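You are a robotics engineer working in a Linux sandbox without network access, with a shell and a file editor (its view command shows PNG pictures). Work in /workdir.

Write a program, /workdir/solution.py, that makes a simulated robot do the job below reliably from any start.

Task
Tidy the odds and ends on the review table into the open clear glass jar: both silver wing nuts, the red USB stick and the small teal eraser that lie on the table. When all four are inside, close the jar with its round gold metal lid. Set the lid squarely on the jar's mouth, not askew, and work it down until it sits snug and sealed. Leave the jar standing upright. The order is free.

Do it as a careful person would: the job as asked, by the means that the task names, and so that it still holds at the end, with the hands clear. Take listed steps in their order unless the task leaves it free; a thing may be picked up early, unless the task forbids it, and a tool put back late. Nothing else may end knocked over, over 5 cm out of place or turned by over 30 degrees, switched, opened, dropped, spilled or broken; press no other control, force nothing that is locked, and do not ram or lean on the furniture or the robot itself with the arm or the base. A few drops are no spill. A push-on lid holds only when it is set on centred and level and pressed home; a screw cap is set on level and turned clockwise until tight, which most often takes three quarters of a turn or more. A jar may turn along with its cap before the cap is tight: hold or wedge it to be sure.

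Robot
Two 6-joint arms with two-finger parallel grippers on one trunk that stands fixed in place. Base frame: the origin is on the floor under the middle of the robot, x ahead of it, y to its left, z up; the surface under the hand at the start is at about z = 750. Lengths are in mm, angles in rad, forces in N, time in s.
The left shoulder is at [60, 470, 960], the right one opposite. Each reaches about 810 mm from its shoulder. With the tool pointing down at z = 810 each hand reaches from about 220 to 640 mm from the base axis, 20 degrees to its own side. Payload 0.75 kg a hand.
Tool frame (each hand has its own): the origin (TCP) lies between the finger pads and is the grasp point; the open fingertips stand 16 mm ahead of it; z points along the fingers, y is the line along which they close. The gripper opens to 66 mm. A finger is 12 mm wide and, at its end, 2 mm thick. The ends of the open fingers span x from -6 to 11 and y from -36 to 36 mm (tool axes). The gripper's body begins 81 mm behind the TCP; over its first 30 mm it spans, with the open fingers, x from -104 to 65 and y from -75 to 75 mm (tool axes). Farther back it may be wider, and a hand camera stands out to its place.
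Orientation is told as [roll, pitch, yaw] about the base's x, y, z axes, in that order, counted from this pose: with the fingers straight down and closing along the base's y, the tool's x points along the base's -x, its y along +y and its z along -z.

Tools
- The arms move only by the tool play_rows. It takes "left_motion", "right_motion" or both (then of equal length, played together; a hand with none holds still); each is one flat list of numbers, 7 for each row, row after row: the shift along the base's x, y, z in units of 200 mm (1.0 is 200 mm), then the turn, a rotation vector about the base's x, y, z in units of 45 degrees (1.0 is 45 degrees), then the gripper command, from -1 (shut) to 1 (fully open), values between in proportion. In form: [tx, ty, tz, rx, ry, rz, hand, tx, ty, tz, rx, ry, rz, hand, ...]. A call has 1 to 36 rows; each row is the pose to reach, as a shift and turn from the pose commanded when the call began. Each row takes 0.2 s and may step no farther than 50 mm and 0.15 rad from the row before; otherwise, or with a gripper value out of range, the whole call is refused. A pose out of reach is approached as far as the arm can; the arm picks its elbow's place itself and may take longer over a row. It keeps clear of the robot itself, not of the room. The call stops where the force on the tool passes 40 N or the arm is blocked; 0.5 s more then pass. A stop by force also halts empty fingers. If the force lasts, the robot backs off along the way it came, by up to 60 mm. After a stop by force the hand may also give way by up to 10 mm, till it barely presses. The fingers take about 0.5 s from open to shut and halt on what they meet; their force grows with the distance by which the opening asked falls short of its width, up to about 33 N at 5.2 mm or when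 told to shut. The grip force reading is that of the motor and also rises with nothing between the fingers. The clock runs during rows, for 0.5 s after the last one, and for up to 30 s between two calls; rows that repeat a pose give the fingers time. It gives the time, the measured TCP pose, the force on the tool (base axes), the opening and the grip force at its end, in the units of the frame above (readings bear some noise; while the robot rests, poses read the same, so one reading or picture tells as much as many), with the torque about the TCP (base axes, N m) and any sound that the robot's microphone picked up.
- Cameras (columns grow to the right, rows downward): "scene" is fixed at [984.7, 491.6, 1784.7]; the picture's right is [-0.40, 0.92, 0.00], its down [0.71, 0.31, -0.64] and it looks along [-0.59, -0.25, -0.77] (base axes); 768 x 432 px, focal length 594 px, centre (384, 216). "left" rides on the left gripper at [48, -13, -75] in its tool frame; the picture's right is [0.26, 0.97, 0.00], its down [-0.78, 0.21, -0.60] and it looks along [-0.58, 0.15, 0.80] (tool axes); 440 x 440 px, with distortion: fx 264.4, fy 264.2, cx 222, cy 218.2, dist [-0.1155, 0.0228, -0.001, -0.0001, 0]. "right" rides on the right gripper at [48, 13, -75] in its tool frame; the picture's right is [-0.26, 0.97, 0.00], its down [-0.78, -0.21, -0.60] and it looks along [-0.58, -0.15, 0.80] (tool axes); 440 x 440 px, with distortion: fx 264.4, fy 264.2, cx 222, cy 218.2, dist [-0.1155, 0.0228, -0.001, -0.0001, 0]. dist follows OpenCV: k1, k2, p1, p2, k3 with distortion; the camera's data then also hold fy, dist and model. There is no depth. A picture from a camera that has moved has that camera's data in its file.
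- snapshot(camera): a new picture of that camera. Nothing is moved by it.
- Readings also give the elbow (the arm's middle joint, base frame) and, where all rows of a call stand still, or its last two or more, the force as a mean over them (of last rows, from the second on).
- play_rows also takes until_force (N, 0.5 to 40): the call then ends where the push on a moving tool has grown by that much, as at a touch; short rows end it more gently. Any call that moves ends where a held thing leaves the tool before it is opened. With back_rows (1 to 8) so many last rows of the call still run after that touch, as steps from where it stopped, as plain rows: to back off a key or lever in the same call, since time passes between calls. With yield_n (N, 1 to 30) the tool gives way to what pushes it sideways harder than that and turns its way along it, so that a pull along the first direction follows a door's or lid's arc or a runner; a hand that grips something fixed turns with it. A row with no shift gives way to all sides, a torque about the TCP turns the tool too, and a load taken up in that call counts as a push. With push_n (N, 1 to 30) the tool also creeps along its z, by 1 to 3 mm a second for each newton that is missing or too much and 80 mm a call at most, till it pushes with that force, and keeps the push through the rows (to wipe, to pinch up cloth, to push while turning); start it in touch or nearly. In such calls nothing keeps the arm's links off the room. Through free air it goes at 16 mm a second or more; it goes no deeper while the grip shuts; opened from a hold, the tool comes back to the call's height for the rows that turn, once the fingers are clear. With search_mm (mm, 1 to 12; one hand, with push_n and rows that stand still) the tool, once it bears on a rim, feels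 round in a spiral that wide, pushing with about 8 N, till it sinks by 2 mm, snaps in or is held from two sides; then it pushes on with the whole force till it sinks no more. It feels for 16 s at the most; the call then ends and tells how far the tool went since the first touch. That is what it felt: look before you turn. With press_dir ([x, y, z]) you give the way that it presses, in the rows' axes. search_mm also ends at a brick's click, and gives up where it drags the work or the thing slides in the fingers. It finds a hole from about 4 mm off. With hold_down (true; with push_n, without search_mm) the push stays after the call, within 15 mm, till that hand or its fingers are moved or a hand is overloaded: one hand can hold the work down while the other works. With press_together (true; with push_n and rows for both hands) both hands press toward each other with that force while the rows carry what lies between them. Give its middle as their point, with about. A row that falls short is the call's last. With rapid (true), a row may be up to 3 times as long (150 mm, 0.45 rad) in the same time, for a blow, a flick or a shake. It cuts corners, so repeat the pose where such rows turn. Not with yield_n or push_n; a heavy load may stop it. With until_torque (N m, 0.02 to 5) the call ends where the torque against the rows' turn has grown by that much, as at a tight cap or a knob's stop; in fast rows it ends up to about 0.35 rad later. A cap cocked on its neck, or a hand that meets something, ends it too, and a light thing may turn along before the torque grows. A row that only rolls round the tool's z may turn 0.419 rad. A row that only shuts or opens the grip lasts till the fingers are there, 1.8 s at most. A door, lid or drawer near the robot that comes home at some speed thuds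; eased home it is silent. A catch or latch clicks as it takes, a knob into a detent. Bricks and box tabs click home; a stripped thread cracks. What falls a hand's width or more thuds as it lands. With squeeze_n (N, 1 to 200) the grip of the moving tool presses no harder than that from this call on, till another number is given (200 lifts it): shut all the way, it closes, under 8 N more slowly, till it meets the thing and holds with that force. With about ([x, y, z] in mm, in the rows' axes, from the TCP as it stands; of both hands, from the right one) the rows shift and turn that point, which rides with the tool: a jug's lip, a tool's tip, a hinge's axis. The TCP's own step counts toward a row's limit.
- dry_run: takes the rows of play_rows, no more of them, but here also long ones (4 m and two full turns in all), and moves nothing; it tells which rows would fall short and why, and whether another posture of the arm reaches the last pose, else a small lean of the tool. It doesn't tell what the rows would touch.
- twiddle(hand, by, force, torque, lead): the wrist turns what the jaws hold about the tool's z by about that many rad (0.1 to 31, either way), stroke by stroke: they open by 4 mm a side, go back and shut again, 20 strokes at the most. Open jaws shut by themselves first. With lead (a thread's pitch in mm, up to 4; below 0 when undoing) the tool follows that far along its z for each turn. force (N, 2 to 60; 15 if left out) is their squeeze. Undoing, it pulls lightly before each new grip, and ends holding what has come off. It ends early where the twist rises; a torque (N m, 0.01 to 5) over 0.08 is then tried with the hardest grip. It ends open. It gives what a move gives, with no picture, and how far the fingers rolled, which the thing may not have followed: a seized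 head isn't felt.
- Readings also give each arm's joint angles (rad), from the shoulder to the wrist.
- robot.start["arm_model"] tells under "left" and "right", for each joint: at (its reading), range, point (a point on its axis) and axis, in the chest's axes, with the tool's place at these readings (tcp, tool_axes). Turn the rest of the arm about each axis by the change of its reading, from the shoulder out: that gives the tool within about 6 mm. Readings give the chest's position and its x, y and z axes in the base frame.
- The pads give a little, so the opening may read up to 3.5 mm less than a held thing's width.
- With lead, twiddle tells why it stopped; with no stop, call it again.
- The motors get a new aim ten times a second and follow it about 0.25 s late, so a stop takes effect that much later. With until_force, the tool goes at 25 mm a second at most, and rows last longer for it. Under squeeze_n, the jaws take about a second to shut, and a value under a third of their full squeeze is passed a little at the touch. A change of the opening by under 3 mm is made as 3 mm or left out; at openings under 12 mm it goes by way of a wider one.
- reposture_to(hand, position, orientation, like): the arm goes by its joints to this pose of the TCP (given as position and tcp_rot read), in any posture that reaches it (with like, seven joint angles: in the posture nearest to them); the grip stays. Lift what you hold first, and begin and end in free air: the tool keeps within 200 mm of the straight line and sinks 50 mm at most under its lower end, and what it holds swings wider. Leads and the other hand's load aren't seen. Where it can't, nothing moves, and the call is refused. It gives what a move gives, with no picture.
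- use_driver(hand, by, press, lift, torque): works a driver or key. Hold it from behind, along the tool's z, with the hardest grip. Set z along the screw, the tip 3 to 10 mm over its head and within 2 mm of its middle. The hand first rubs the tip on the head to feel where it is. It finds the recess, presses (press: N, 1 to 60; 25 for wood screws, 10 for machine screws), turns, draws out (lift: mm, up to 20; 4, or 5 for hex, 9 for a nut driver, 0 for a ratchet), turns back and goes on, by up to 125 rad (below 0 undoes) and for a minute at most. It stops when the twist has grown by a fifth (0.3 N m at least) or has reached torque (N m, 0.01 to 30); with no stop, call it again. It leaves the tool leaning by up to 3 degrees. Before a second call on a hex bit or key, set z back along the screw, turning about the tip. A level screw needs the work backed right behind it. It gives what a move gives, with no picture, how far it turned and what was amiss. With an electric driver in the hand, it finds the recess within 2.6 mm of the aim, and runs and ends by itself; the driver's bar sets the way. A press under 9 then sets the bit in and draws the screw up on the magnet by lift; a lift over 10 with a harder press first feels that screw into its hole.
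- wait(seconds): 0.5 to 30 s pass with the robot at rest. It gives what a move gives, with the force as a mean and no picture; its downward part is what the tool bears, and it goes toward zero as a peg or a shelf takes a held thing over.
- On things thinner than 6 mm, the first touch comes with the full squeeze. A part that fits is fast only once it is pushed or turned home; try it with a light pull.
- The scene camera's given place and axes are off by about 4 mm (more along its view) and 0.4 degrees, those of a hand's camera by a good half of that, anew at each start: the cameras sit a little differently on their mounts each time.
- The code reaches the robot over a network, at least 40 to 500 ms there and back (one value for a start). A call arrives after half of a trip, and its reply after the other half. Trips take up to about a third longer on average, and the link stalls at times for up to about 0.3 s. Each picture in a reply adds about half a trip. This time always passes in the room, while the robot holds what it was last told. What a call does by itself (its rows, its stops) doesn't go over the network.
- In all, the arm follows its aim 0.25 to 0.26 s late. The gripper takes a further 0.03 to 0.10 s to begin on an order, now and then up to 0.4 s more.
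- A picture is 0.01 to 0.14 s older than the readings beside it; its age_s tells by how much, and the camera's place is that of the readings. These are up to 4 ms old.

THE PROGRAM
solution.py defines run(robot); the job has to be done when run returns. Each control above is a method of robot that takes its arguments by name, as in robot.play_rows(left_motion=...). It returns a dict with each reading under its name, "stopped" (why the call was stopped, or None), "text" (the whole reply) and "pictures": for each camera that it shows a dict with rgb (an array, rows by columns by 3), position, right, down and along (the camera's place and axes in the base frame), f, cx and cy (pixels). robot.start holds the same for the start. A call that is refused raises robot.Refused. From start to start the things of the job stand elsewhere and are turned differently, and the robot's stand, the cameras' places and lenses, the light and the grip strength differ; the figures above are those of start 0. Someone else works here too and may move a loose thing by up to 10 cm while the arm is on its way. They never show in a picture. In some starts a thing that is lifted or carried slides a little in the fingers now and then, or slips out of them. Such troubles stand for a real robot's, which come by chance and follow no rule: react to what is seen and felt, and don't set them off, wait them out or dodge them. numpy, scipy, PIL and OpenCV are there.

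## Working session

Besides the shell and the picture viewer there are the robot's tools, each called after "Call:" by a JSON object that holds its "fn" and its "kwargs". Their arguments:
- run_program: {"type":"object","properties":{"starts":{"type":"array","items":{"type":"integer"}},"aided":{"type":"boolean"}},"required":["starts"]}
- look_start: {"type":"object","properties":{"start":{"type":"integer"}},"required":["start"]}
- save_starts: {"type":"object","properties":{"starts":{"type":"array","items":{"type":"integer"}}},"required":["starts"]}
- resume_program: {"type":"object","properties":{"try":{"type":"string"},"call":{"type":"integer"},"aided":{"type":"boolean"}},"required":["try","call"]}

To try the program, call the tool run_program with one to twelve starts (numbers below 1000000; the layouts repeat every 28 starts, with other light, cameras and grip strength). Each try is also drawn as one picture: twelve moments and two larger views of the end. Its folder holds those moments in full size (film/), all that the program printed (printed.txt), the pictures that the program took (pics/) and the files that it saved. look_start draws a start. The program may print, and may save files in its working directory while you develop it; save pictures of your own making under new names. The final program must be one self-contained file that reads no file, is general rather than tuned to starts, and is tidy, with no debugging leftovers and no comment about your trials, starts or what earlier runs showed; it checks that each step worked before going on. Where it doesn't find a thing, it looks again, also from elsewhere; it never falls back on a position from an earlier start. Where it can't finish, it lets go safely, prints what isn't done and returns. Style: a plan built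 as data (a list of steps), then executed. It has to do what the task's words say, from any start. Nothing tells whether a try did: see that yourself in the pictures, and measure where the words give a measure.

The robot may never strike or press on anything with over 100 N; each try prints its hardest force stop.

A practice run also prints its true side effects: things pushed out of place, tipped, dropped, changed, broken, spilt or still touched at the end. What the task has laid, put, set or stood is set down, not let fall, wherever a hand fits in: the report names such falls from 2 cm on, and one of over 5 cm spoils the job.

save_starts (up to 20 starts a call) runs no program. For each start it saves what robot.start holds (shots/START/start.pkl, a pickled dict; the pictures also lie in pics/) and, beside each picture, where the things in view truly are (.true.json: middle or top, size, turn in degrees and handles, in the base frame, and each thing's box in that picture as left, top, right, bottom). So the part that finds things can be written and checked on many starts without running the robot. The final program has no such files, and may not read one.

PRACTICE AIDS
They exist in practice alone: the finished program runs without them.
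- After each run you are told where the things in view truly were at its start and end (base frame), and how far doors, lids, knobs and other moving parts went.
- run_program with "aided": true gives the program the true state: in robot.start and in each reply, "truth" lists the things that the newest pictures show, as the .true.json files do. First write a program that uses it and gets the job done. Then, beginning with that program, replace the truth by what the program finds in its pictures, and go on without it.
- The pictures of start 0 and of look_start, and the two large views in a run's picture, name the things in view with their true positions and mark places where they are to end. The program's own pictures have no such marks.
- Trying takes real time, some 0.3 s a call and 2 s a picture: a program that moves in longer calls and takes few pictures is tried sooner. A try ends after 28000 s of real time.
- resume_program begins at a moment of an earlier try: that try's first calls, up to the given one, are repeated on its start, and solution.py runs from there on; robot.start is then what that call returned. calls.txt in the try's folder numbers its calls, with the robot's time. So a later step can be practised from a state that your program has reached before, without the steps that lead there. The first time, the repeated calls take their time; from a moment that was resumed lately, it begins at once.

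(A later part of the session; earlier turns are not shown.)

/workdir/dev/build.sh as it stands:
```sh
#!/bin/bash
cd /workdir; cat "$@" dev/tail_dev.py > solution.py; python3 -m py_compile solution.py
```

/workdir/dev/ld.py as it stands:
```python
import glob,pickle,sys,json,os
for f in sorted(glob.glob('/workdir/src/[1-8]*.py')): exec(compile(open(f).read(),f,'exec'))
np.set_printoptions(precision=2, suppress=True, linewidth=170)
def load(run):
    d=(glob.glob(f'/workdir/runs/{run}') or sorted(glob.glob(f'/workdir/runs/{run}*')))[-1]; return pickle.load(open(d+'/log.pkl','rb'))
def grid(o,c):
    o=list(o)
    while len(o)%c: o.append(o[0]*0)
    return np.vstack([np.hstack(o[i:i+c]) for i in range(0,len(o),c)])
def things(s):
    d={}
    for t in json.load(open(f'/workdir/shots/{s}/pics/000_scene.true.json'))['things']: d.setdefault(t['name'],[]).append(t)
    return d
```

```bash
cd /workdir; cat src/80_plan.py dev/tail_dev.py; ls dev runs 2>/dev/null | head -150
```

```text
# ---------------------------------------------------------------- the plan

@dataclass
class Step:
    """An action of the job, tried up to `tries` times. It needs all steps of earlier stages done."""
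    stage: int
    words: str
    action: Callable
    arguments: tuple = ()
    tries: int = 3


PLAN = [
    Step(1, "find the jar and the lid, and calibrate on them", Job.calibrate),
    Step(2, "put the eraser into the jar", Job.stow, (ERASER,), tries=7),
    Step(2, "put the USB stick into the jar", Job.stow, (USB_STICK,), tries=7),
    Step(2, "put one wing nut into the jar", Job.stow, (WING_NUT,), tries=7),
    Step(2, "put the other wing nut into the jar", Job.stow, (WING_NUT,), tries=7),
    Step(3, "make sure that nothing has missed the jar", Job.stow_strays, tries=6),
    Step(4, "set the lid on the jar", Job.set_lid),
    Step(5, "square the lid in the jar's mouth", Job.square_lid, tries=5),
    Step(6, "press the lid home", Job.press_lid),
]
ENDING = [
    Step(0, "set down what is held", Job.put_back),
    Step(0, "take the hands clear", Job.clear_hands),
]


def attempt(job, step):
    for _ in range(step.tries):
        try:
            note('==', step.words)
            step.action(job, *step.arguments)
            return True
        except Failure as failure:
            note('!!', failure)
            print(f"Trying to {step.words}: {failure}.")
    return False


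def run(robot):
    job, undone = Job(robot), []
    for step in PLAN:
        if any(other.stage < step.stage for other in undone) or not attempt(job, step):
            undone.append(step)
            attempt(job, ENDING[0])
    attempt(job, ENDING[1])
    print("Not done: " + "; ".join(step.words for step in undone) + "." if undone else "The jar is filled and sealed.")

import pickle, traceback, time as _time
np.set_printoptions(precision=1, suppress=True, linewidth=170)
class _Rec:
    def __init__(s, robot): s._r = robot; s.log = [('start', {}, robot.start)]; s.start = robot.start; s.Refused = robot.Refused; s.notes=[]
    def __getattr__(s, name):
        f = getattr(s._r, name)
        def g(**kw):
            r = f(**kw); s.log.append((name, kw, r)); return r
        return g
_REC = None
def note(*a):
    line = f"[{len(_REC.log)-1}] " + ' '.join(str(round(x, 2) if isinstance(x, float) else x) for x in a)
    _REC.notes.append(line)
def keep(key, value): _REC.log[-1][1].setdefault('_keep', []).append((key, value))
def tru(name):
    for n, kw, r in reversed(_REC.log):
        t = [t for t in r.get('truth', []) if t['name'] == name]
        if t: return t
_run = run
def run(robot):
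    global _REC
    _REC = _Rec(robot); t0 = _time.process_time()
    try: _run(_REC)
    except Exception: print(traceback.format_exc()[-900:])
    finally:
        note('cpu', _time.process_time() - t0)
        open('notes.txt', 'w').write('\n'.join(_REC.notes) + '\n')
        pickle.dump(_REC.log, open('log.pkl', 'wb'))
dev:
70_job_nudge.py.bak
a1.py
base.py
build.sh
cal.pkl
cam.py
crops.py
data.py
e1.py
e2.py
e3.py
fake.py
hv.py
job0.py
kin.py
kinds0.py
ld.py
lj.py
mkresume.py
mont.py
moved.py
one.py
show.py
sum.py
t1.py
t10.py
t11.py
t12.py
t13.py
t14.py
t15.py
t16.py
t17.py
t18.py
t19.py
t2.py
t20.py
t21.py
t22.py
t23.py
t24.py
t25.py
t26.py
t27.py
t28.py
t29.py
t3.py
t30.py
t31.py
t32.py
t33.py
t34.py
t35.py
t36.py
t37.py
t38.py
t39.py
t4.py
t40.py
t41.py
t42.py
t43.py
t44.py
t45.py
t46.py
t47.py
t48.py
t49.py
t5.py
t50.py
t51.py
t52.py
t53.py
t54.py
t55.py
t56.py
t57.py
t58.py
t59.py
t6.py
t60.py
t61.py
t7.py
t8.py
t9.py
tail_dev.py
vis.py
x1.py
x2.py
x3.py
x4.py
x5.py
x6.py
x7.py
x8.py
x9.py
xr.py

runs:
012_start11
012_start20
012_start26
012_start34
012_start38
012_start42
013_start45
013_start46
013_start47
013_start48
014_start46
014_start48
014_start49
014_start50
015_start50
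016_start51
016_start52
016_start53
016_start54
016_start55
016_start56
016_start57
016_start58
017_start53
017_start56
017_start59
017_start60
018_start59
019_start59
020_start59
021_start1
021_start13
021_start25
021_start31
021_start4
021_start9
022_start9
023_start16
023_start17
023_start35
023_start36
023_start38
024_start14
024_start19
024_start27
024_start32
024_start8
```

```bash
cd /workdir; dev/build.sh src/[1-8]*.py; wc -l solution.py
```

```text
1669 solution.py
```

Call:
{"fn": "run_program", "kwargs": {"starts": [100,101,102,103,104,105]}}

```text
start 100: the program ran to its end; ended at 491 s after 201 calls; force stops 0; side effects: none; picture: runs/025_start100/film.png
truly, at the start (base frame, mm): wing nut middle [378.0, 105.0, 760.0], turned -179.0 degrees; glass storage jar middle [351.0, 26.0, 797.0], turned 53.0 degrees; wing nut middle [457.0, 89.0, 760.0], turned 175.0 degrees; usb stick middle [516.0, 267.0, 754.0], turned -177.0 degrees; eraser middle [399.0, -130.0, 756.0], turned 89.0 degrees; lid middle [470.0, -120.0, 825.0], turned -90.0 degrees; dial middle [470.0, -120.0, 798.0], turned to 0.0 degrees (shut 0.0, open 355.0); kitchen timer middle [470.0, -120.0, 767.0], turned -90.0 degrees; calliper slider middle [633.0, 156.0, 757.0], slid to 12.0 (shut 0.0, open 145.0); digital calliper middle [624.0, 99.0, 754.0], turned -90.0 degrees; tare button middle [644.0, 254.0, 768.0], slid to -0.0 (shut 0.0, open 2.0)
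truly, at the end (base frame, mm): wing nut middle [354.0, 51.0, 764.0], turned -6.0 degrees; glass storage jar middle [351.0, 27.0, 797.0], turned 53.0 degrees; wing nut middle [365.0, 37.0, 760.0], turned 149.0 degrees; usb stick middle [341.0, 18.0, 764.0], turned 132.0 degrees; eraser middle [354.0, 25.0, 766.0], turned 145.0 degrees; rubber stamp middle [630.0, -380.0, 785.0], turned -90.0 degrees
truly, parts that move: dial turns from 0 (shut) to 355 (open) degrees: 0 at the start, 0 to 0 on the way, 0 at the end; calliper slider slides from 0 (shut) to 145 (open) mm: 12 at the start, 12 to 12 on the way, 12 at the end; tare button slides from 0 (shut) to 2 (open) mm: -0 at the start, -0 to -0 on the way, -0 at the end; ink pad lid turns from 0 (shut) to 150 (open) degrees: -0 at the start, -0 to -0 on the way, -0 at the end; torch button slides from 0 (shut) to 2 (open) mm: -0 at the start, -0 to -0 on the way, -0 at the end; scale power button slides from 0 (shut) to 2 (open) mm: -0 at the start, -0 to -0 on the way, -0 at the end; small carton lid turns from 0 (shut) to 150 (open) degrees: -0 at the start, -0 to -0 on the way, -0 at the end
Trying to put the other wing nut into the jar: the wing nut doesn't stay in one place.
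The jar is filled and sealed.

start 101: the program ran to its end; ended at 398 s after 174 calls; force stops 0; side effects: none; picture: runs/025_start101/film.png
truly, at the start (base frame, mm): wing nut middle [470.0, 80.0, 760.0], turned -52.0 degrees; glass storage jar middle [353.0, 83.0, 797.0], turned 68.0 degrees; wing nut middle [440.0, 323.0, 760.0], turned -160.0 degrees; usb stick middle [357.0, 393.0, 754.0], turned 25.0 degrees; eraser middle [543.0, -336.0, 756.0], turned 121.0 degrees; lid middle [470.0, -120.0, 825.0], turned -90.0 degrees; dial middle [470.0, -120.0, 798.0], turned to 0.0 degrees (shut 0.0, open 355.0); kitchen timer middle [470.0, -120.0, 767.0], turned -90.0 degrees; padlock middle [640.0, -100.0, 757.0], turned -70.0 degrees; index card middle [625.0, -230.0, 751.0], turned -87.0 degrees
truly, at the end (base frame, mm): wing nut middle [343.0, 86.0, 773.0], turned 62.0 degrees; glass storage jar middle [353.0, 83.0, 797.0], turned 68.0 degrees; wing nut middle [377.0, 68.0, 764.0], turned 60.0 degrees; usb stick middle [342.0, 98.0, 769.0], turned 42.0 degrees; eraser middle [358.0, 77.0, 761.0], turned -109.0 degrees; rubber stamp middle [630.0, -380.0, 785.0], turned -90.0 degrees
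truly, parts that move: dial turns from 0 (shut) to 355 (open) degrees: 0 at the start, 0 to 0.2 on the way, 0.2 at the end; calliper slider slides from 0 (shut) to 145 (open) mm: 12 at the start, 12 to 12 on the way, 12 at the end; ink pad lid turns from 0 (shut) to 150 (open) degrees: -0 at the start, -0 to -0 on the way, -0 at the end; torch button slides from 0 (shut) to 2 (open) mm: -0 at the start, -0 to -0 on the way, -0 at the end; tare button slides from 0 (shut) to 2 (open) mm: -0 at the start, -0 to -0 on the way, -0 at the end; scale power button slides from 0 (shut) to 2 (open) mm: -0 at the start, -0 to -0 on the way, -0 at the end; small carton lid turns from 0 (shut) to 150 (open) degrees: -0 at the start, -0 to -0 on the way, -0 at the end
Trying to set the lid on the jar: the fingers have missed the lid.
Trying to set the lid on the jar: the fingers have missed the lid.
Trying to set the lid on the jar: the fingers have missed the lid.
Not done: set the lid on the jar; square the lid in the jar's mouth; press the lid home.

start 102: the program ran to its end; ended at 350 s after 175 calls; force stops 0; side effects: none; picture: runs/025_start102/film.png
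truly, at the start (base frame, mm): wing nut middle [509.0, 170.0, 760.0], turned 80.0 degrees; glass storage jar middle [455.0, -47.0, 797.0], turned 129.0 degrees; wing nut middle [426.0, 39.0, 760.0], turned 153.0 degrees; usb stick middle [386.0, 200.0, 754.0], turned 150.0 degrees; eraser middle [546.0, -429.0, 756.0], turned 53.0 degrees; lid middle [520.0, -170.0, 825.0], turned -90.0 degrees; dial middle [520.0, -170.0, 798.0], turned to 0.0 degrees (shut 0.0, open 355.0); kitchen timer middle [520.0, -170.0, 767.0], turned -90.0 degrees; calliper slider middle [683.0, 106.0, 757.0], slid to 12.0 (shut 0.0, open 145.0); digital calliper middle [674.0, 49.0, 754.0], turned -90.0 degrees
truly, at the end (base frame, mm): wing nut middle [448.0, -57.0, 772.0], turned 49.0 degrees; glass storage jar middle [455.0, -47.0, 797.0], turned 129.0 degrees; wing nut middle [471.0, -54.0, 776.0], turned 113.0 degrees; usb stick middle [452.0, -28.0, 767.0], turned -174.0 degrees; eraser middle [458.0, -51.0, 761.0], turned 45.0 degrees; dial middle [520.0, -170.0, 798.0], turned to 0.0 degrees (shut 0.0, open 355.0)
truly, parts that move: dial turns from 0 (shut) to 355 (open) degrees: 0 at the start, 0 to 0 on the way, 0 at the end; calliper slider slides from 0 (shut) to 145 (open) mm: 12 at the start, 12 to 12 on the way, 12 at the end; ink pad lid turns from 0 (shut) to 150 (open) degrees: -0 at the start, -0 to -0 on the way, -0 at the end; torch button slides from 0 (shut) to 2 (open) mm: -0 at the start, -0 to -0 on the way, -0 at the end; tare button slides from 0 (shut) to 2 (open) mm: -0 at the start, -0 to -0 on the way, -0 at the end; scale power button slides from 0 (shut) to 2 (open) mm: -0 at the start, -0 to -0 on the way, -0 at the end
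The jar is filled and sealed.

start 103: the program ran to its end; ended at 317 s after 169 calls; force stops 0; side effects: none; picture: runs/025_start103/film.png
truly, at the start (base frame, mm): wing nut middle [548.0, 217.0, 760.0], turned 122.0 degrees; glass storage jar middle [387.0, 87.0, 797.0], turned 96.0 degrees; wing nut middle [385.0, 220.0, 760.0], turned -80.0 degrees; usb stick middle [470.0, 192.0, 754.0], turned -1.0 degrees; eraser middle [471.0, -351.0, 756.0], turned 53.0 degrees; lid middle [520.0, -120.0, 825.0], turned -90.0 degrees; dial middle [520.0, -120.0, 798.0], turned to 0.0 degrees (shut 0.0, open 355.0); kitchen timer middle [520.0, -120.0, 767.0], turned -90.0 degrees
truly, at the end (base frame, mm): wing nut middle [392.0, 87.0, 776.0], turned 163.0 degrees; glass storage jar middle [388.0, 89.0, 797.0], turned 97.0 degrees; wing nut middle [376.0, 73.0, 770.0], turned -41.0 degrees; usb stick middle [388.0, 107.0, 768.0], turned 7.0 degrees; eraser middle [393.0, 84.0, 761.0], turned 48.0 degrees; lid middle [388.0, 89.0, 847.0], turned -36.0 degrees
truly, parts that move: dial turns from 0 (shut) to 355 (open) degrees: 0 at the start, 0 to 0 on the way, 0 at the end; calliper slider slides from 0 (shut) to 145 (open) mm: 12 at the start, 12 to 12 on the way, 12 at the end; ink pad lid turns from 0 (shut) to 150 (open) degrees: -0 at the start, -0 to -0 on the way, -0 at the end; torch button slides from 0 (shut) to 2 (open) mm: -0 at the start, -0 to -0 on the way, -0 at the end; tare button slides from 0 (shut) to 2 (open) mm: -0 at the start, -0 to -0 on the way, -0 at the end; scale power button slides from 0 (shut) to 2 (open) mm: -0 at the start, -0 to -0 on the way, -0 at the end
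The jar is filled and sealed.

start 104: the program ran to its end; ended at 394 s after 181 calls; force stops 0; side effects: none; picture: runs/025_start104/film.png
truly, at the start (base frame, mm): wing nut middle [508.0, 86.0, 760.0], turned 7.0 degrees; glass storage jar middle [478.0, -23.0, 797.0], turned 91.0 degrees; wing nut middle [496.0, 183.0, 760.0], turned -13.0 degrees; usb stick middle [542.0, 329.0, 754.0], turned 105.0 degrees; eraser middle [412.0, -343.0, 756.0], turned -42.0 degrees; lid middle [470.0, -170.0, 825.0], turned -90.0 degrees; dial middle [470.0, -170.0, 798.0], turned to 0.0 degrees (shut 0.0, open 355.0); kitchen timer middle [470.0, -170.0, 767.0], turned -90.0 degrees; calliper slider middle [633.0, 106.0, 757.0], slid to 12.0 (shut 0.0, open 145.0); tare button middle [644.0, 204.0, 768.0], slid to -0.0 (shut 0.0, open 2.0); digital calliper middle [624.0, 49.0, 754.0], turned -90.0 degrees; scale power button middle [644.0, 296.0, 768.0], slid to -0.0 (shut 0.0, open 2.0)
truly, at the end (base frame, mm): wing nut middle [451.0, -18.0, 766.0], turned -102.0 degrees; glass storage jar middle [478.0, -23.0, 797.0], turned 92.0 degrees; wing nut middle [456.0, -8.0, 766.0], turned -135.0 degrees; usb stick middle [500.0, -20.0, 784.0], turned -100.0 degrees; eraser middle [476.0, -20.0, 761.0], turned 60.0 degrees; dial middle [470.0, -170.0, 798.0], turned to 0.0 degrees (shut 0.0, open 355.0); rubber stamp middle [630.0, -430.0, 785.0], turned -90.0 degrees; kitchen timer middle [470.0, -170.0, 767.0], turned -90.0 degrees
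truly, parts that move: dial turns from 0 (shut) to 355 (open) degrees: 0 at the start, 0 to 0 on the way, 0 at the end; calliper slider slides from 0 (shut) to 145 (open) mm: 12 at the start, 12 to 12 on the way, 12 at the end; tare button slides from 0 (shut) to 2 (open) mm: -0 at the start, -0 to -0 on the way, -0 at the end; scale power button slides from 0 (shut) to 2 (open) mm: -0 at the start, -0 to -0 on the way, -0 at the end; torch button slides from 0 (shut) to 2 (open) mm: -0 at the start, -0 to -0 on the way, -0 at the end; ink pad lid turns from 0 (shut) to 150 (open) degrees: -0 at the start, -0 to -0 on the way, -0 at the end; small carton lid turns from 0 (shut) to 150 (open) degrees: -0 at the start, -0 to -0 on the way, -0 at the end
The jar is filled and sealed.

start 105: the program ran to its end; ended at 355 s after 173 calls; force stops 0; side effects: none; picture: runs/025_start105/film.png
truly, at the start (base frame, mm): wing nut middle [321.0, 136.0, 760.0], turned -88.0 degrees; glass storage jar middle [412.0, -14.0, 797.0], turned -53.0 degrees; wing nut middle [381.0, 88.0, 760.0], turned -69.0 degrees; usb stick middle [461.0, 193.0, 754.0], turned 12.0 degrees; eraser middle [379.0, -183.0, 756.0], turned -25.0 degrees; lid middle [470.0, -170.0, 825.0], turned -90.0 degrees; dial middle [470.0, -170.0, 798.0], turned to 0.0 degrees (shut 0.0, open 355.0); kitchen timer middle [470.0, -170.0, 767.0], turned -90.0 degrees; padlock middle [640.0, -150.0, 757.0], turned -70.0 degrees; calliper slider middle [633.0, 106.0, 757.0], slid to 12.0 (shut 0.0, open 145.0); tare button middle [644.0, 204.0, 768.0], slid to -0.0 (shut 0.0, open 2.0); digital calliper middle [624.0, 49.0, 754.0], turned -90.0 degrees; index card middle [625.0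, -280.0, 751.0], turned -87.0 degrees; scale power button middle [644.0, 296.0, 768.0], slid to -0.0 (shut 0.0, open 2.0)
truly, at the end (base frame, mm): wing nut middle [439.0, -12.0, 761.0], turned 63.0 degrees; glass storage jar middle [412.0, -14.0, 797.0], turned -52.0 degrees; wing nut middle [430.0, -2.0, 769.0], turned -88.0 degrees; usb stick middle [402.0, -27.0, 771.0], turned -42.0 degrees; eraser middle [410.0, -13.0, 761.0], turned 53.0 degrees; dial middle [470.0, -170.0, 798.0], turned to 0.0 degrees (shut 0.0, open 355.0); rubber stamp middle [630.0, -430.0, 785.0], turned -90.0 degrees; kitchen timer middle [470.0, -170.0, 767.0], turned -90.0 degrees
truly, parts that move: dial turns from 0 (shut) to 355 (open) degrees: 0 at the start, 0 to 0 on the way, 0 at the end; calliper slider slides from 0 (shut) to 145 (open) mm: 12 at the start, 12 to 12 on the way, 12 at the end; tare button slides from 0 (shut) to 2 (open) mm: -0 at the start, -0 to -0 on the way, -0 at the end; scale power button slides from 0 (shut) to 2 (open) mm: -0 at the start, -0 to -0 on the way, -0 at the end; torch button slides from 0 (shut) to 2 (open) mm: -0 at the start, -0 to -0 on the way, -0 at the end; ink pad lid turns from 0 (shut) to 150 (open) degrees: -0 at the start, -0 to -0 on the way, -0 at the end
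The jar is filled and sealed.
```

```bash
cd /workdir; sed -n '/set the lid/,$p' runs/025_start101/notes.txt | cut -c1-220; echo; grep -n -A40 'other wing' runs/025_start100/notes.txt | cut -c1-260 | head -60; cat dev/show.py dev/sum.py
```

```text
[121] == set the lid on the jar
[123] jar [-0.2  0.2  0. ] left 1.0 1.0
[127] lid right [ 1.1  0.6 -0.4] [0.1 0.2 0. ] 0.95 0.68 1.0
[131] lid in [ -2.4  -1.9 -10.4] 44.8 [114.9 118.9  99.7 133.9 116.3 133.1]
[132] lid grip [ 0.9  0.7 -1.5] 15.9
[134] !! the fingers have missed the lid
[134] == set the lid on the jar
[139] jar [0.  0.1 0. ] left 1.0 1.0
[143] lid right [ 8.1  6.2 -0.3] [0.1 0.2 0. ] 0.95 0.69 1.0
[145] lid right [-0.3 -0.3 -0.4] [-0.   0.1  0. ] 0.96 0.65 1.0
[148] lid in [-2.6 -2.7 -3.6] 44.8 [123.4 105.6 114.  140.  114.8 133.1]
[149] lid grip [-0.7 -1.2 -0. ] 14.9
[151] !! the fingers have missed the lid
[151] == set the lid on the jar
[156] jar [-0.1 -0.2  0. ] left 0.95 1.0
[160] lid right [ 8.3  6.6 -0.1] [ 0.2 -0.   0. ] 0.95 0.67 1.0
[162] lid right [-0.7 -0.4 -0.2] [0.1 0.3 0. ] 0.95 0.67 1.0
[168] lid in [ 0.4  0.3 -1.4] 44.8 [123.4  98.5 133.  140.  140.  133.1]
[169] lid grip [ 1.8  0.6 -0.3] 14.6
[171] !! the fingers have missed the lid
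[171] == set down what is held
[171] == set down what is held
[171] == set down what is held
[171] == take the hands clear
[174] cpu 27.13

24:[93] == put the other wing nut into the jar
25-[95] scene wing nut [(array([388.7, 110. ]), 0.75, 0.98), (array([644.8,  -6.6]), 0.74, 0.78), (array([ 315.6, -459.5]), 0.73, 0.77)]
26-[97] near wing nut [388.7 110. ] [(array([380.9, 105.8]), 0, 0.87, 0.25, 0.1, 1, 1)]
27-[100] near wing nut [380.9 105.8] [(array([392.4, 110.3]), 189, 0.81, 0.36, 0.37, 1, 0)]
28-[103] near wing nut [392.4 110.3] [(array([383. , 105.4]), 3, 0.88, 0.17, 0.18, 1, 1)]
29-[106] near wing nut [383.  105.4] [(array([393.8, 108.7]), 186, 0.83, 0.34, 0.37, 1, 0)]
30-[109] near wing nut [393.8 108.7] [(array([383.9, 104.7]), 3, 0.85, 0.15, 0.18, 1, 1)]
31-[112] near wing nut [383.9 104.7] [(array([393.7, 108.8]), 6, 0.82, 0.33, 0.42, 1, 0)]
32-[115] near wing nut [393.7 108.8] [(array([383.4, 105. ]), 3, 0.86, 0.16, 0.17, 1, 1)]
33-[115] !! the wing nut doesn't stay in one place
34:[115] == put the other wing nut into the jar
35-[117] scene wing nut [(array([388.7, 110. ]), 0.75, 0.98), (array([644.8,  -6.6]), 0.74, 0.78), (array([ 315.6, -459.5]), 0.74, 0.78)]
36-[119] near wing nut [388.7 110. ] [(array([381.6, 106.6]), -3, 0.86, 0.3, 0.1, 1, 1)]
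37-[122] near wing nut [381.6 106.6] [(array([391.7, 109.8]), 189, 0.81, 0.34, 0.33, 1, 0)]
38-[125] near wing nut [391.7 109.8] [(array([383.3, 105. ]), 3, 0.89, 0.16, 0.15, 1, 1)]
39-[128] near wing nut [383.3 105. ] [(array([384.8, 107.4]), 186, 0.8, 0.34, 0.22, 1, 1), (array([451.5, 111.9]), 195, 0.66, 0.15, 0.53, 0, 0)]
40-[134] grip left True [0.4 0.9 0. ] 11.4 bank 0.0
41-[137] jar [-0.1  0.3  0. ] left 0.99 0.8
42-[140] release [-1.7  1.2 -1.6] 11.4 [ -4.1   4.8 -33.4]
43-[142] == make sure that nothing has missed the jar
44-[145] near eraser [392.7 -48.8] []
45-[148] near eraser [269.1  27. ] []
46-[150] near eraser [392.7 102.7] []
47-[150] == set the lid on the jar
48-[152] jar [-0.1 -0.3  0. ] left 1.0 1.0
49-[156] lid right [ 0.  -0.   0.4] [-0.1  0.1  0. ] 0.95 0.71 1.0
50-[162] lid in [-2.2 -0.5 -0.7] 45.0 [ 95.2  90.8 103.2  84.1  70.7 106.6]
51-[163] lid grip [-1.   0.5 -1.1] 24.3
52-[165] lid right [ 4.2  2.4 -0.3] [-4.1  4.6  0. ] 0.89 0.61 0.88
53-[165] hold [  1.6 -11.   50.7] [-0.  99.9 -3.4]
54-[169] lid right [ 3.1  4.1 -3. ] [-10.2   5.   -0.1] 0.74 0.43 0.88
55-[169] hold [  1.9 -13.   51.6] [ 1.8 99.8 -6.3]
56-[172] lid right [ 3.5  3.6 -1.2] [-12.2   8.1  -0. ] 0.71 0.5 0.87
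57-[172] hold [  1.3 -11.2  51. ] [ 0.6 99.9 -3.4]
58-[175] lid right [ 3.1  3.8 -1.5] [-11.5   7.3  -0. ] 0.75 0.49 0.87
59-[175] hold [  1.8 -11.6  51. ] [ -0.  100.   -2.5]
60-[175] below (array([3. , 4.5, 0. ]), np.float64(0.98))
61-[180] lid down [-1.1 -1.  -1.7] 24.2
62-[183] == square the lid in the jar's mouth
63-[188] lid left [ 0.6  2.3 -1.9] [-1.  -0.5  0. ] 0.95 0.66 1.0
64-[188] == press the lid home
65-[195] free [ 1.5 -3.8  7.9] [-1.7  2.5  2.1]
66-[196] push 3 [ 3.2 -2.3  4.1] [-1.1  2.1  1.5] 
67-[197] push 3 [ 2.1 -4.2  7.8] [-1.7  1.2  1.1] snap
68-[200] lid left [-0.1 -2.5 -3.4] [-0.8 -0.6  0. ] 0.99 0.7 1.0
69-[200] == take the hands clear
70-[201] cpu 38.94
import sys
from ld import *
# show.py run cols scale idx...
L=load(sys.argv[1]);o=[];sc=float(sys.argv[3])
for i in map(int,sys.argv[4:]):
    for h,pic in L[i][2]['pictures'].items():
        if i==0 and h!='scene': continue
        im=pic['rgb'][...,::-1]
        im=im[::-1,::-1] if h!='scene' else cv2.copyMakeBorder(im[:,164:604],0,8,0,0,0)
        im=cv2.resize(im,None,fx=sc,fy=sc,interpolation=cv2.INTER_CUBIC if sc>1 else cv2.INTER_AREA);cv2.putText(im,f'{i} {h}',(4,14),0,.5,(0,255,255));o.append(im)
cv2.imwrite('/workdir/pics/a.png',grid(o,int(sys.argv[2])))
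from ld import *
import re
for d in sorted(glob.glob(f'/workdir/runs/{sys.argv[1]}*')):
    if not os.path.exists(d+'/notes.txt'): print(d,'no notes'); continue
    print('#',os.path.basename(d))
    for l in open(d+'/notes.txt'):
        if re.search(sys.argv[2],l): print('  ',re.sub(r' +',' ',l.replace('array','').rstrip())[:int(sys.argv[3]) if len(sys.argv)>3 else 150])
```

View /workdir/runs/025_start101/film.png

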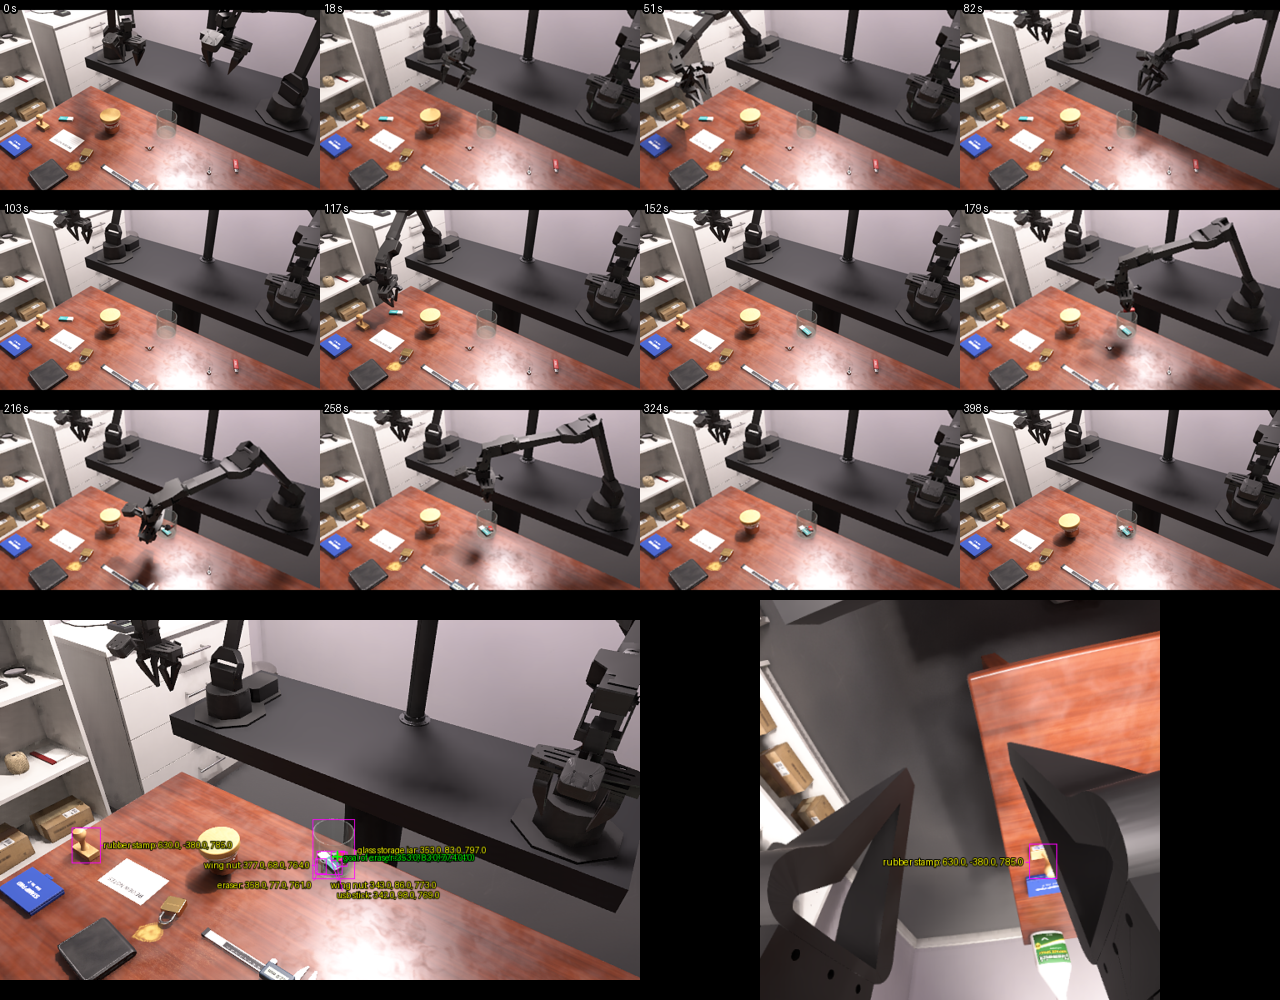

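```bash
cd /workdir/dev; cat ld.py; python3 show.py 025_start101 3 1 127 143 145 160 162 123; cat > t62.py <<'E'
from ld import *
import sys
L=load(sys.argv[1])
for i in range(int(sys.argv[2]),int(sys.argv[3])):
    n,kw,r=L[i]
    s=sys.argv[4]
    if s+'_position' in r:
        print(i,n,len(kw.get(s+'_motion',[]))//7,r['time'],np.round(r[s+'_position'],1),np.round(r[s+'_force'],1),r[s+'_width'],np.round(r[s+'_joint angles'],3),r['stopped'])
E
python3 t62.py 025_start101 123 172 right; grep -E 'misfit|==|!!' ../runs/025_start101/notes.txt | head -5 | cut -c1-400
```

```text
import glob,pickle,sys,json,os
for f in sorted(glob.glob('/workdir/src/[1-8]*.py')): exec(compile(open(f).read(),f,'exec'))
np.set_printoptions(precision=2, suppress=True, linewidth=170)
def load(run):
    d=(glob.glob(f'/workdir/runs/{run}') or sorted(glob.glob(f'/workdir/runs/{run}*')))[-1]; return pickle.load(open(d+'/log.pkl','rb'))
def grid(o,c):
    o=list(o)
    while len(o)%c: o.append(o[0]*0)
    return np.vstack([np.hstack(o[i:i+c]) for i in range(0,len(o),c)])
def things(s):
    d={}
    for t in json.load(open(f'/workdir/shots/{s}/pics/000_scene.true.json'))['things']: d.setdefault(t['name'],[]).append(t)
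    return d
124 play_rows 0 288.3 [ 275.  -463.8 1019.2] [ 0.2  1.5 -0.1] 27.8 [ 0.04 -0.48  0.    2.17 -0.01  1.44  0.05] None
125 reposture_to 0 291.8 [ 406.6 -174.   998.1] [1.9 1.9 7.2] 27.8 [ 0.7   0.02  0.    2.42 -0.01 -0.7   1.59] None
126 play_rows 8 294.2 [ 398.7 -173.8  813.2] [-5.  -3.6 10.8] 65.9 [ 0.71  0.7   0.    2.39 -0.03 -1.34  1.6 ] None
128 play_rows 3 296.5 [ 420.7 -158.2  829.2] [ -5.3  -4.1 -10.9] 44.8 [ 0.71  0.69  0.    2.31 -0.02 -1.28  1.6 ] None
129 play_rows 2 297.8 [ 421.3 -158.5  828.3] [  4.4   5.5 -15.5] 44.8 [ 0.7   0.68  0.    2.31 -0.02 -1.28  1.6 ] None
130 play_rows 2 299.1 [ 421.1 -159.   827.4] [  4.6   5.  -13.1] 44.8 [ 0.7   0.68  0.    2.31 -0.02 -1.27  1.6 ] None
131 play_rows 6 301.2 [ 436.2 -145.6  816.4] [-9.1 -6.3  9.1] 44.8 [ 0.7   0.72  0.    2.23 -0.02 -1.2   1.6 ] None
132 play_rows 5 303.2 [ 439.6 -143.   825.4] [-7.8 -4.6 10. ] 15.9 [ 0.7   0.71  0.    2.22 -0.02 -1.21  1.6 ] None
133 play_rows 3 305.7 [ 439.9 -142.8  825.8] [-1.4  0.2 -1. ] 45.4 [ 0.7   0.71  0.    2.22 -0.02 -1.21  1.6 ] None
134 play_rows 10 308.6 [ 409.6 -169.   834. ] [  7.5   4.6 -14.4] 45.4 [ 0.71  0.66  0.    2.37 -0.01 -1.31  1.59] None
135 play_rows 7 310.9 [ 413.6 -168.1  997.8] [12.   7.1 -8. ] 45.4 [ 0.7   0.05  0.    2.39 -0.01 -0.72  1.59] None
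136 reposture_to 0 314.3 [ 274.9 -467.5  991.8] [  1.6   1.5 -10.1] 45.4 [ 0.02 -0.42  0.    2.21 -0.01  1.4   0.04] None
137 play_rows 1 315.4 [ 277.6 -469.2 1004.3] [ 2.3  1.2 -9.1] 45.4 [ 0.02 -0.45  0.    2.19 -0.01  1.41  0.03] None
138 play_rows 0 319.4 [ 278.4 -469.6 1006.3] [ 3.7  1.3 -6.5] 45.4 [ 0.02 -0.45  0.    2.19 -0.01  1.41  0.03] None
140 play_rows 0 324.4 [ 278.9 -469.7 1007.2] [ 3.8  0.5 -3.9] 45.4 [ 0.02 -0.45  0.    2.19 -0.01  1.41  0.03] None
141 reposture_to 0 327.8 [ 407.6 -173.2  998.4] [ 2.6 -0.1  7.9] 45.4 [ 0.7   0.02  0.    2.42 -0.02 -0.7   1.59] None
142 play_rows 8 330.3 [ 399.7 -174.6  811.9] [-2.9 -4.9 11. ] 65.9 [ 0.71  0.72  0.    2.39 -0.01 -1.35  1.6 ] None
144 play_rows 13 334.6 [ 413.9 -162.1  822.6] [-5.9 -3.4 11.1] 65.9 [ 0.71  0.7   0.    2.33 -0.02 -1.3   1.6 ] None
146 play_rows 3 336.8 [ 430.4 -151.8  826. ] [ -5.5  -3.3 -11. ] 45.1 [ 0.7   0.69  0.    2.27 -0.02 -1.24  1.6 ] None
147 play_rows 2 338.1 [ 428.9 -153.7  826.8] [  8.9   5.5 -14.3] 45.1 [ 0.7   0.69  0.    2.28 -0.01 -1.24  1.6 ] None
148 play_rows 6 340.2 [ 443.8 -140.5  823.2] [-8.8 -8.6 10.1] 44.8 [ 0.7   0.72  0.    2.2  -0.03 -1.19  1.6 ] None
149 play_rows 5 342.2 [ 445.7 -138.9  826.8] [-6.4 -7.6  6.2] 14.9 [ 0.7   0.71  0.    2.19 -0.02 -1.19  1.6 ] None
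150 play_rows 3 344.4 [ 445.9 -138.7  827.3] [-0.9 -0.2 -1.1] 45.6 [ 0.7   0.71  0.    2.19 -0.02 -1.19  1.6 ] None
151 play_rows 10 347.3 [ 415.6 -164.1  831.4] [  7.5   5.7 -13.8] 45.6 [ 0.7   0.66  0.    2.34 -0.02 -1.28  1.59] None
152 play_rows 7 349.6 [ 418.  -165.2  997.8] [11.6  6.8 -8.6] 45.6 [ 0.7   0.06  0.    2.37 -0.02 -0.7   1.6 ] None
153 reposture_to 0 353.0 [ 274.8 -467.4  992.3] [ 1.7  1.1 -9.4] 45.6 [ 0.02 -0.42  0.    2.21 -0.01  1.4   0.04] None
154 play_rows 1 354.1 [ 277.3 -469.7 1002.7] [ 2.1  0.1 -9.2] 45.6 [ 0.01 -0.45  0.    2.2  -0.01  1.4   0.03] None
155 play_rows 0 358.2 [ 278.1 -469.7 1004.2] [ 3.8 -0.1 -6.3] 45.6 [ 0.01 -0.45  0.    2.19 -0.01  1.4   0.03] None
157 play_rows 0 363.2 [ 278.6 -469.6 1005.5] [ 6.5 -0.1 -3.6] 45.6 [ 0.01 -0.45  0.    2.19 -0.01  1.4   0.03] None
158 reposture_to 0 366.6 [ 415.1 -166.9  998.4] [2.8 0.2 8.2] 45.6 [ 0.7   0.04  0.    2.38 -0.02 -0.69  1.59] None
159 play_rows 8 369.1 [ 409.7 -167.8  812.5] [-6.  -4.7 11.8] 65.9 [ 0.7   0.72  0.    2.35 -0.02 -1.32  1.6 ] None
161 play_rows 13 373.5 [ 419.6 -160.3  823.2] [-4.1 -5.  11.2] 65.9 [ 0.71  0.69  0.    2.31 -0.   -1.27  1.6 ] None
163 play_rows 3 375.8 [ 435.4 -143.5  826. ] [-8.7 -6.3  9.2] 45.1 [ 0.71  0.7   0.    2.23 -0.02 -1.21  1.6 ] None
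164 play_rows 2 377.1 [ 437.6 -145.8  827.4] [  6.2   4.9 -15. ] 45.1 [ 0.7   0.7   0.    2.24 -0.02 -1.21  1.6 ] None
165 play_rows 2 378.4 [ 436.2 -148.7  827.3] [  8.9   6.3 -14.7] 45.1 [ 0.7   0.69  0.    2.25 -0.01 -1.21  1.6 ] None
166 play_rows 2 379.6 [ 435.4 -147.8  828.6] [-3.7 -4.9  9.8] 45.1 [ 0.7   0.69  0.    2.25 -0.01 -1.22  1.59] None
167 play_rows 2 380.9 [ 435.1 -146.7  826.1] [-6.2 -7.5  7.5] 45.1 [ 0.71  0.7   0.    2.24 -0.02 -1.22  1.59] None
168 play_rows 6 383.0 [ 454.3 -131.3  825.7] [-9.8 -6.7  9.1] 44.8 [ 0.7   0.72  0.    2.15 -0.02 -1.14  1.6 ] None
169 play_rows 5 385.0 [ 455.8 -131.   826.8] [-6.7 -6.   8. ] 14.6 [ 0.7   0.72  0.    2.15 -0.02 -1.14  1.6 ] None
170 play_rows 3 387.5 [ 456.  -130.8  828.3] [-1.9 -0.4 -0.1] 45.1 [ 0.7   0.72  0.    2.15 -0.02 -1.15  1.6 ] None
171 play_rows 11 390.6 [ 421.9 -159.   828.4] [  8.1   4.4 -14.4] 45.4 [ 0.71  0.68  0.    2.31 -0.01 -1.27  1.6 ] None
[0] == find the jar and the lid, and calibrate on them
[30] misfit [2.9 0.5 0.5 2.6 0.6 1.9 0.7 0.6 0.8 0.4 8.6 5.8 0.9 0.6 0.4 1.8 0.8 0.3 0.9 0.8 0.7 1.3 0.7 1. ] [357.9  79.8 750. ] [ 473.9 -124.1  750. ]
[32] == put the eraser into the jar
[54] == put the USB stick into the jar
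[75] == put one wing nut into the jar
```

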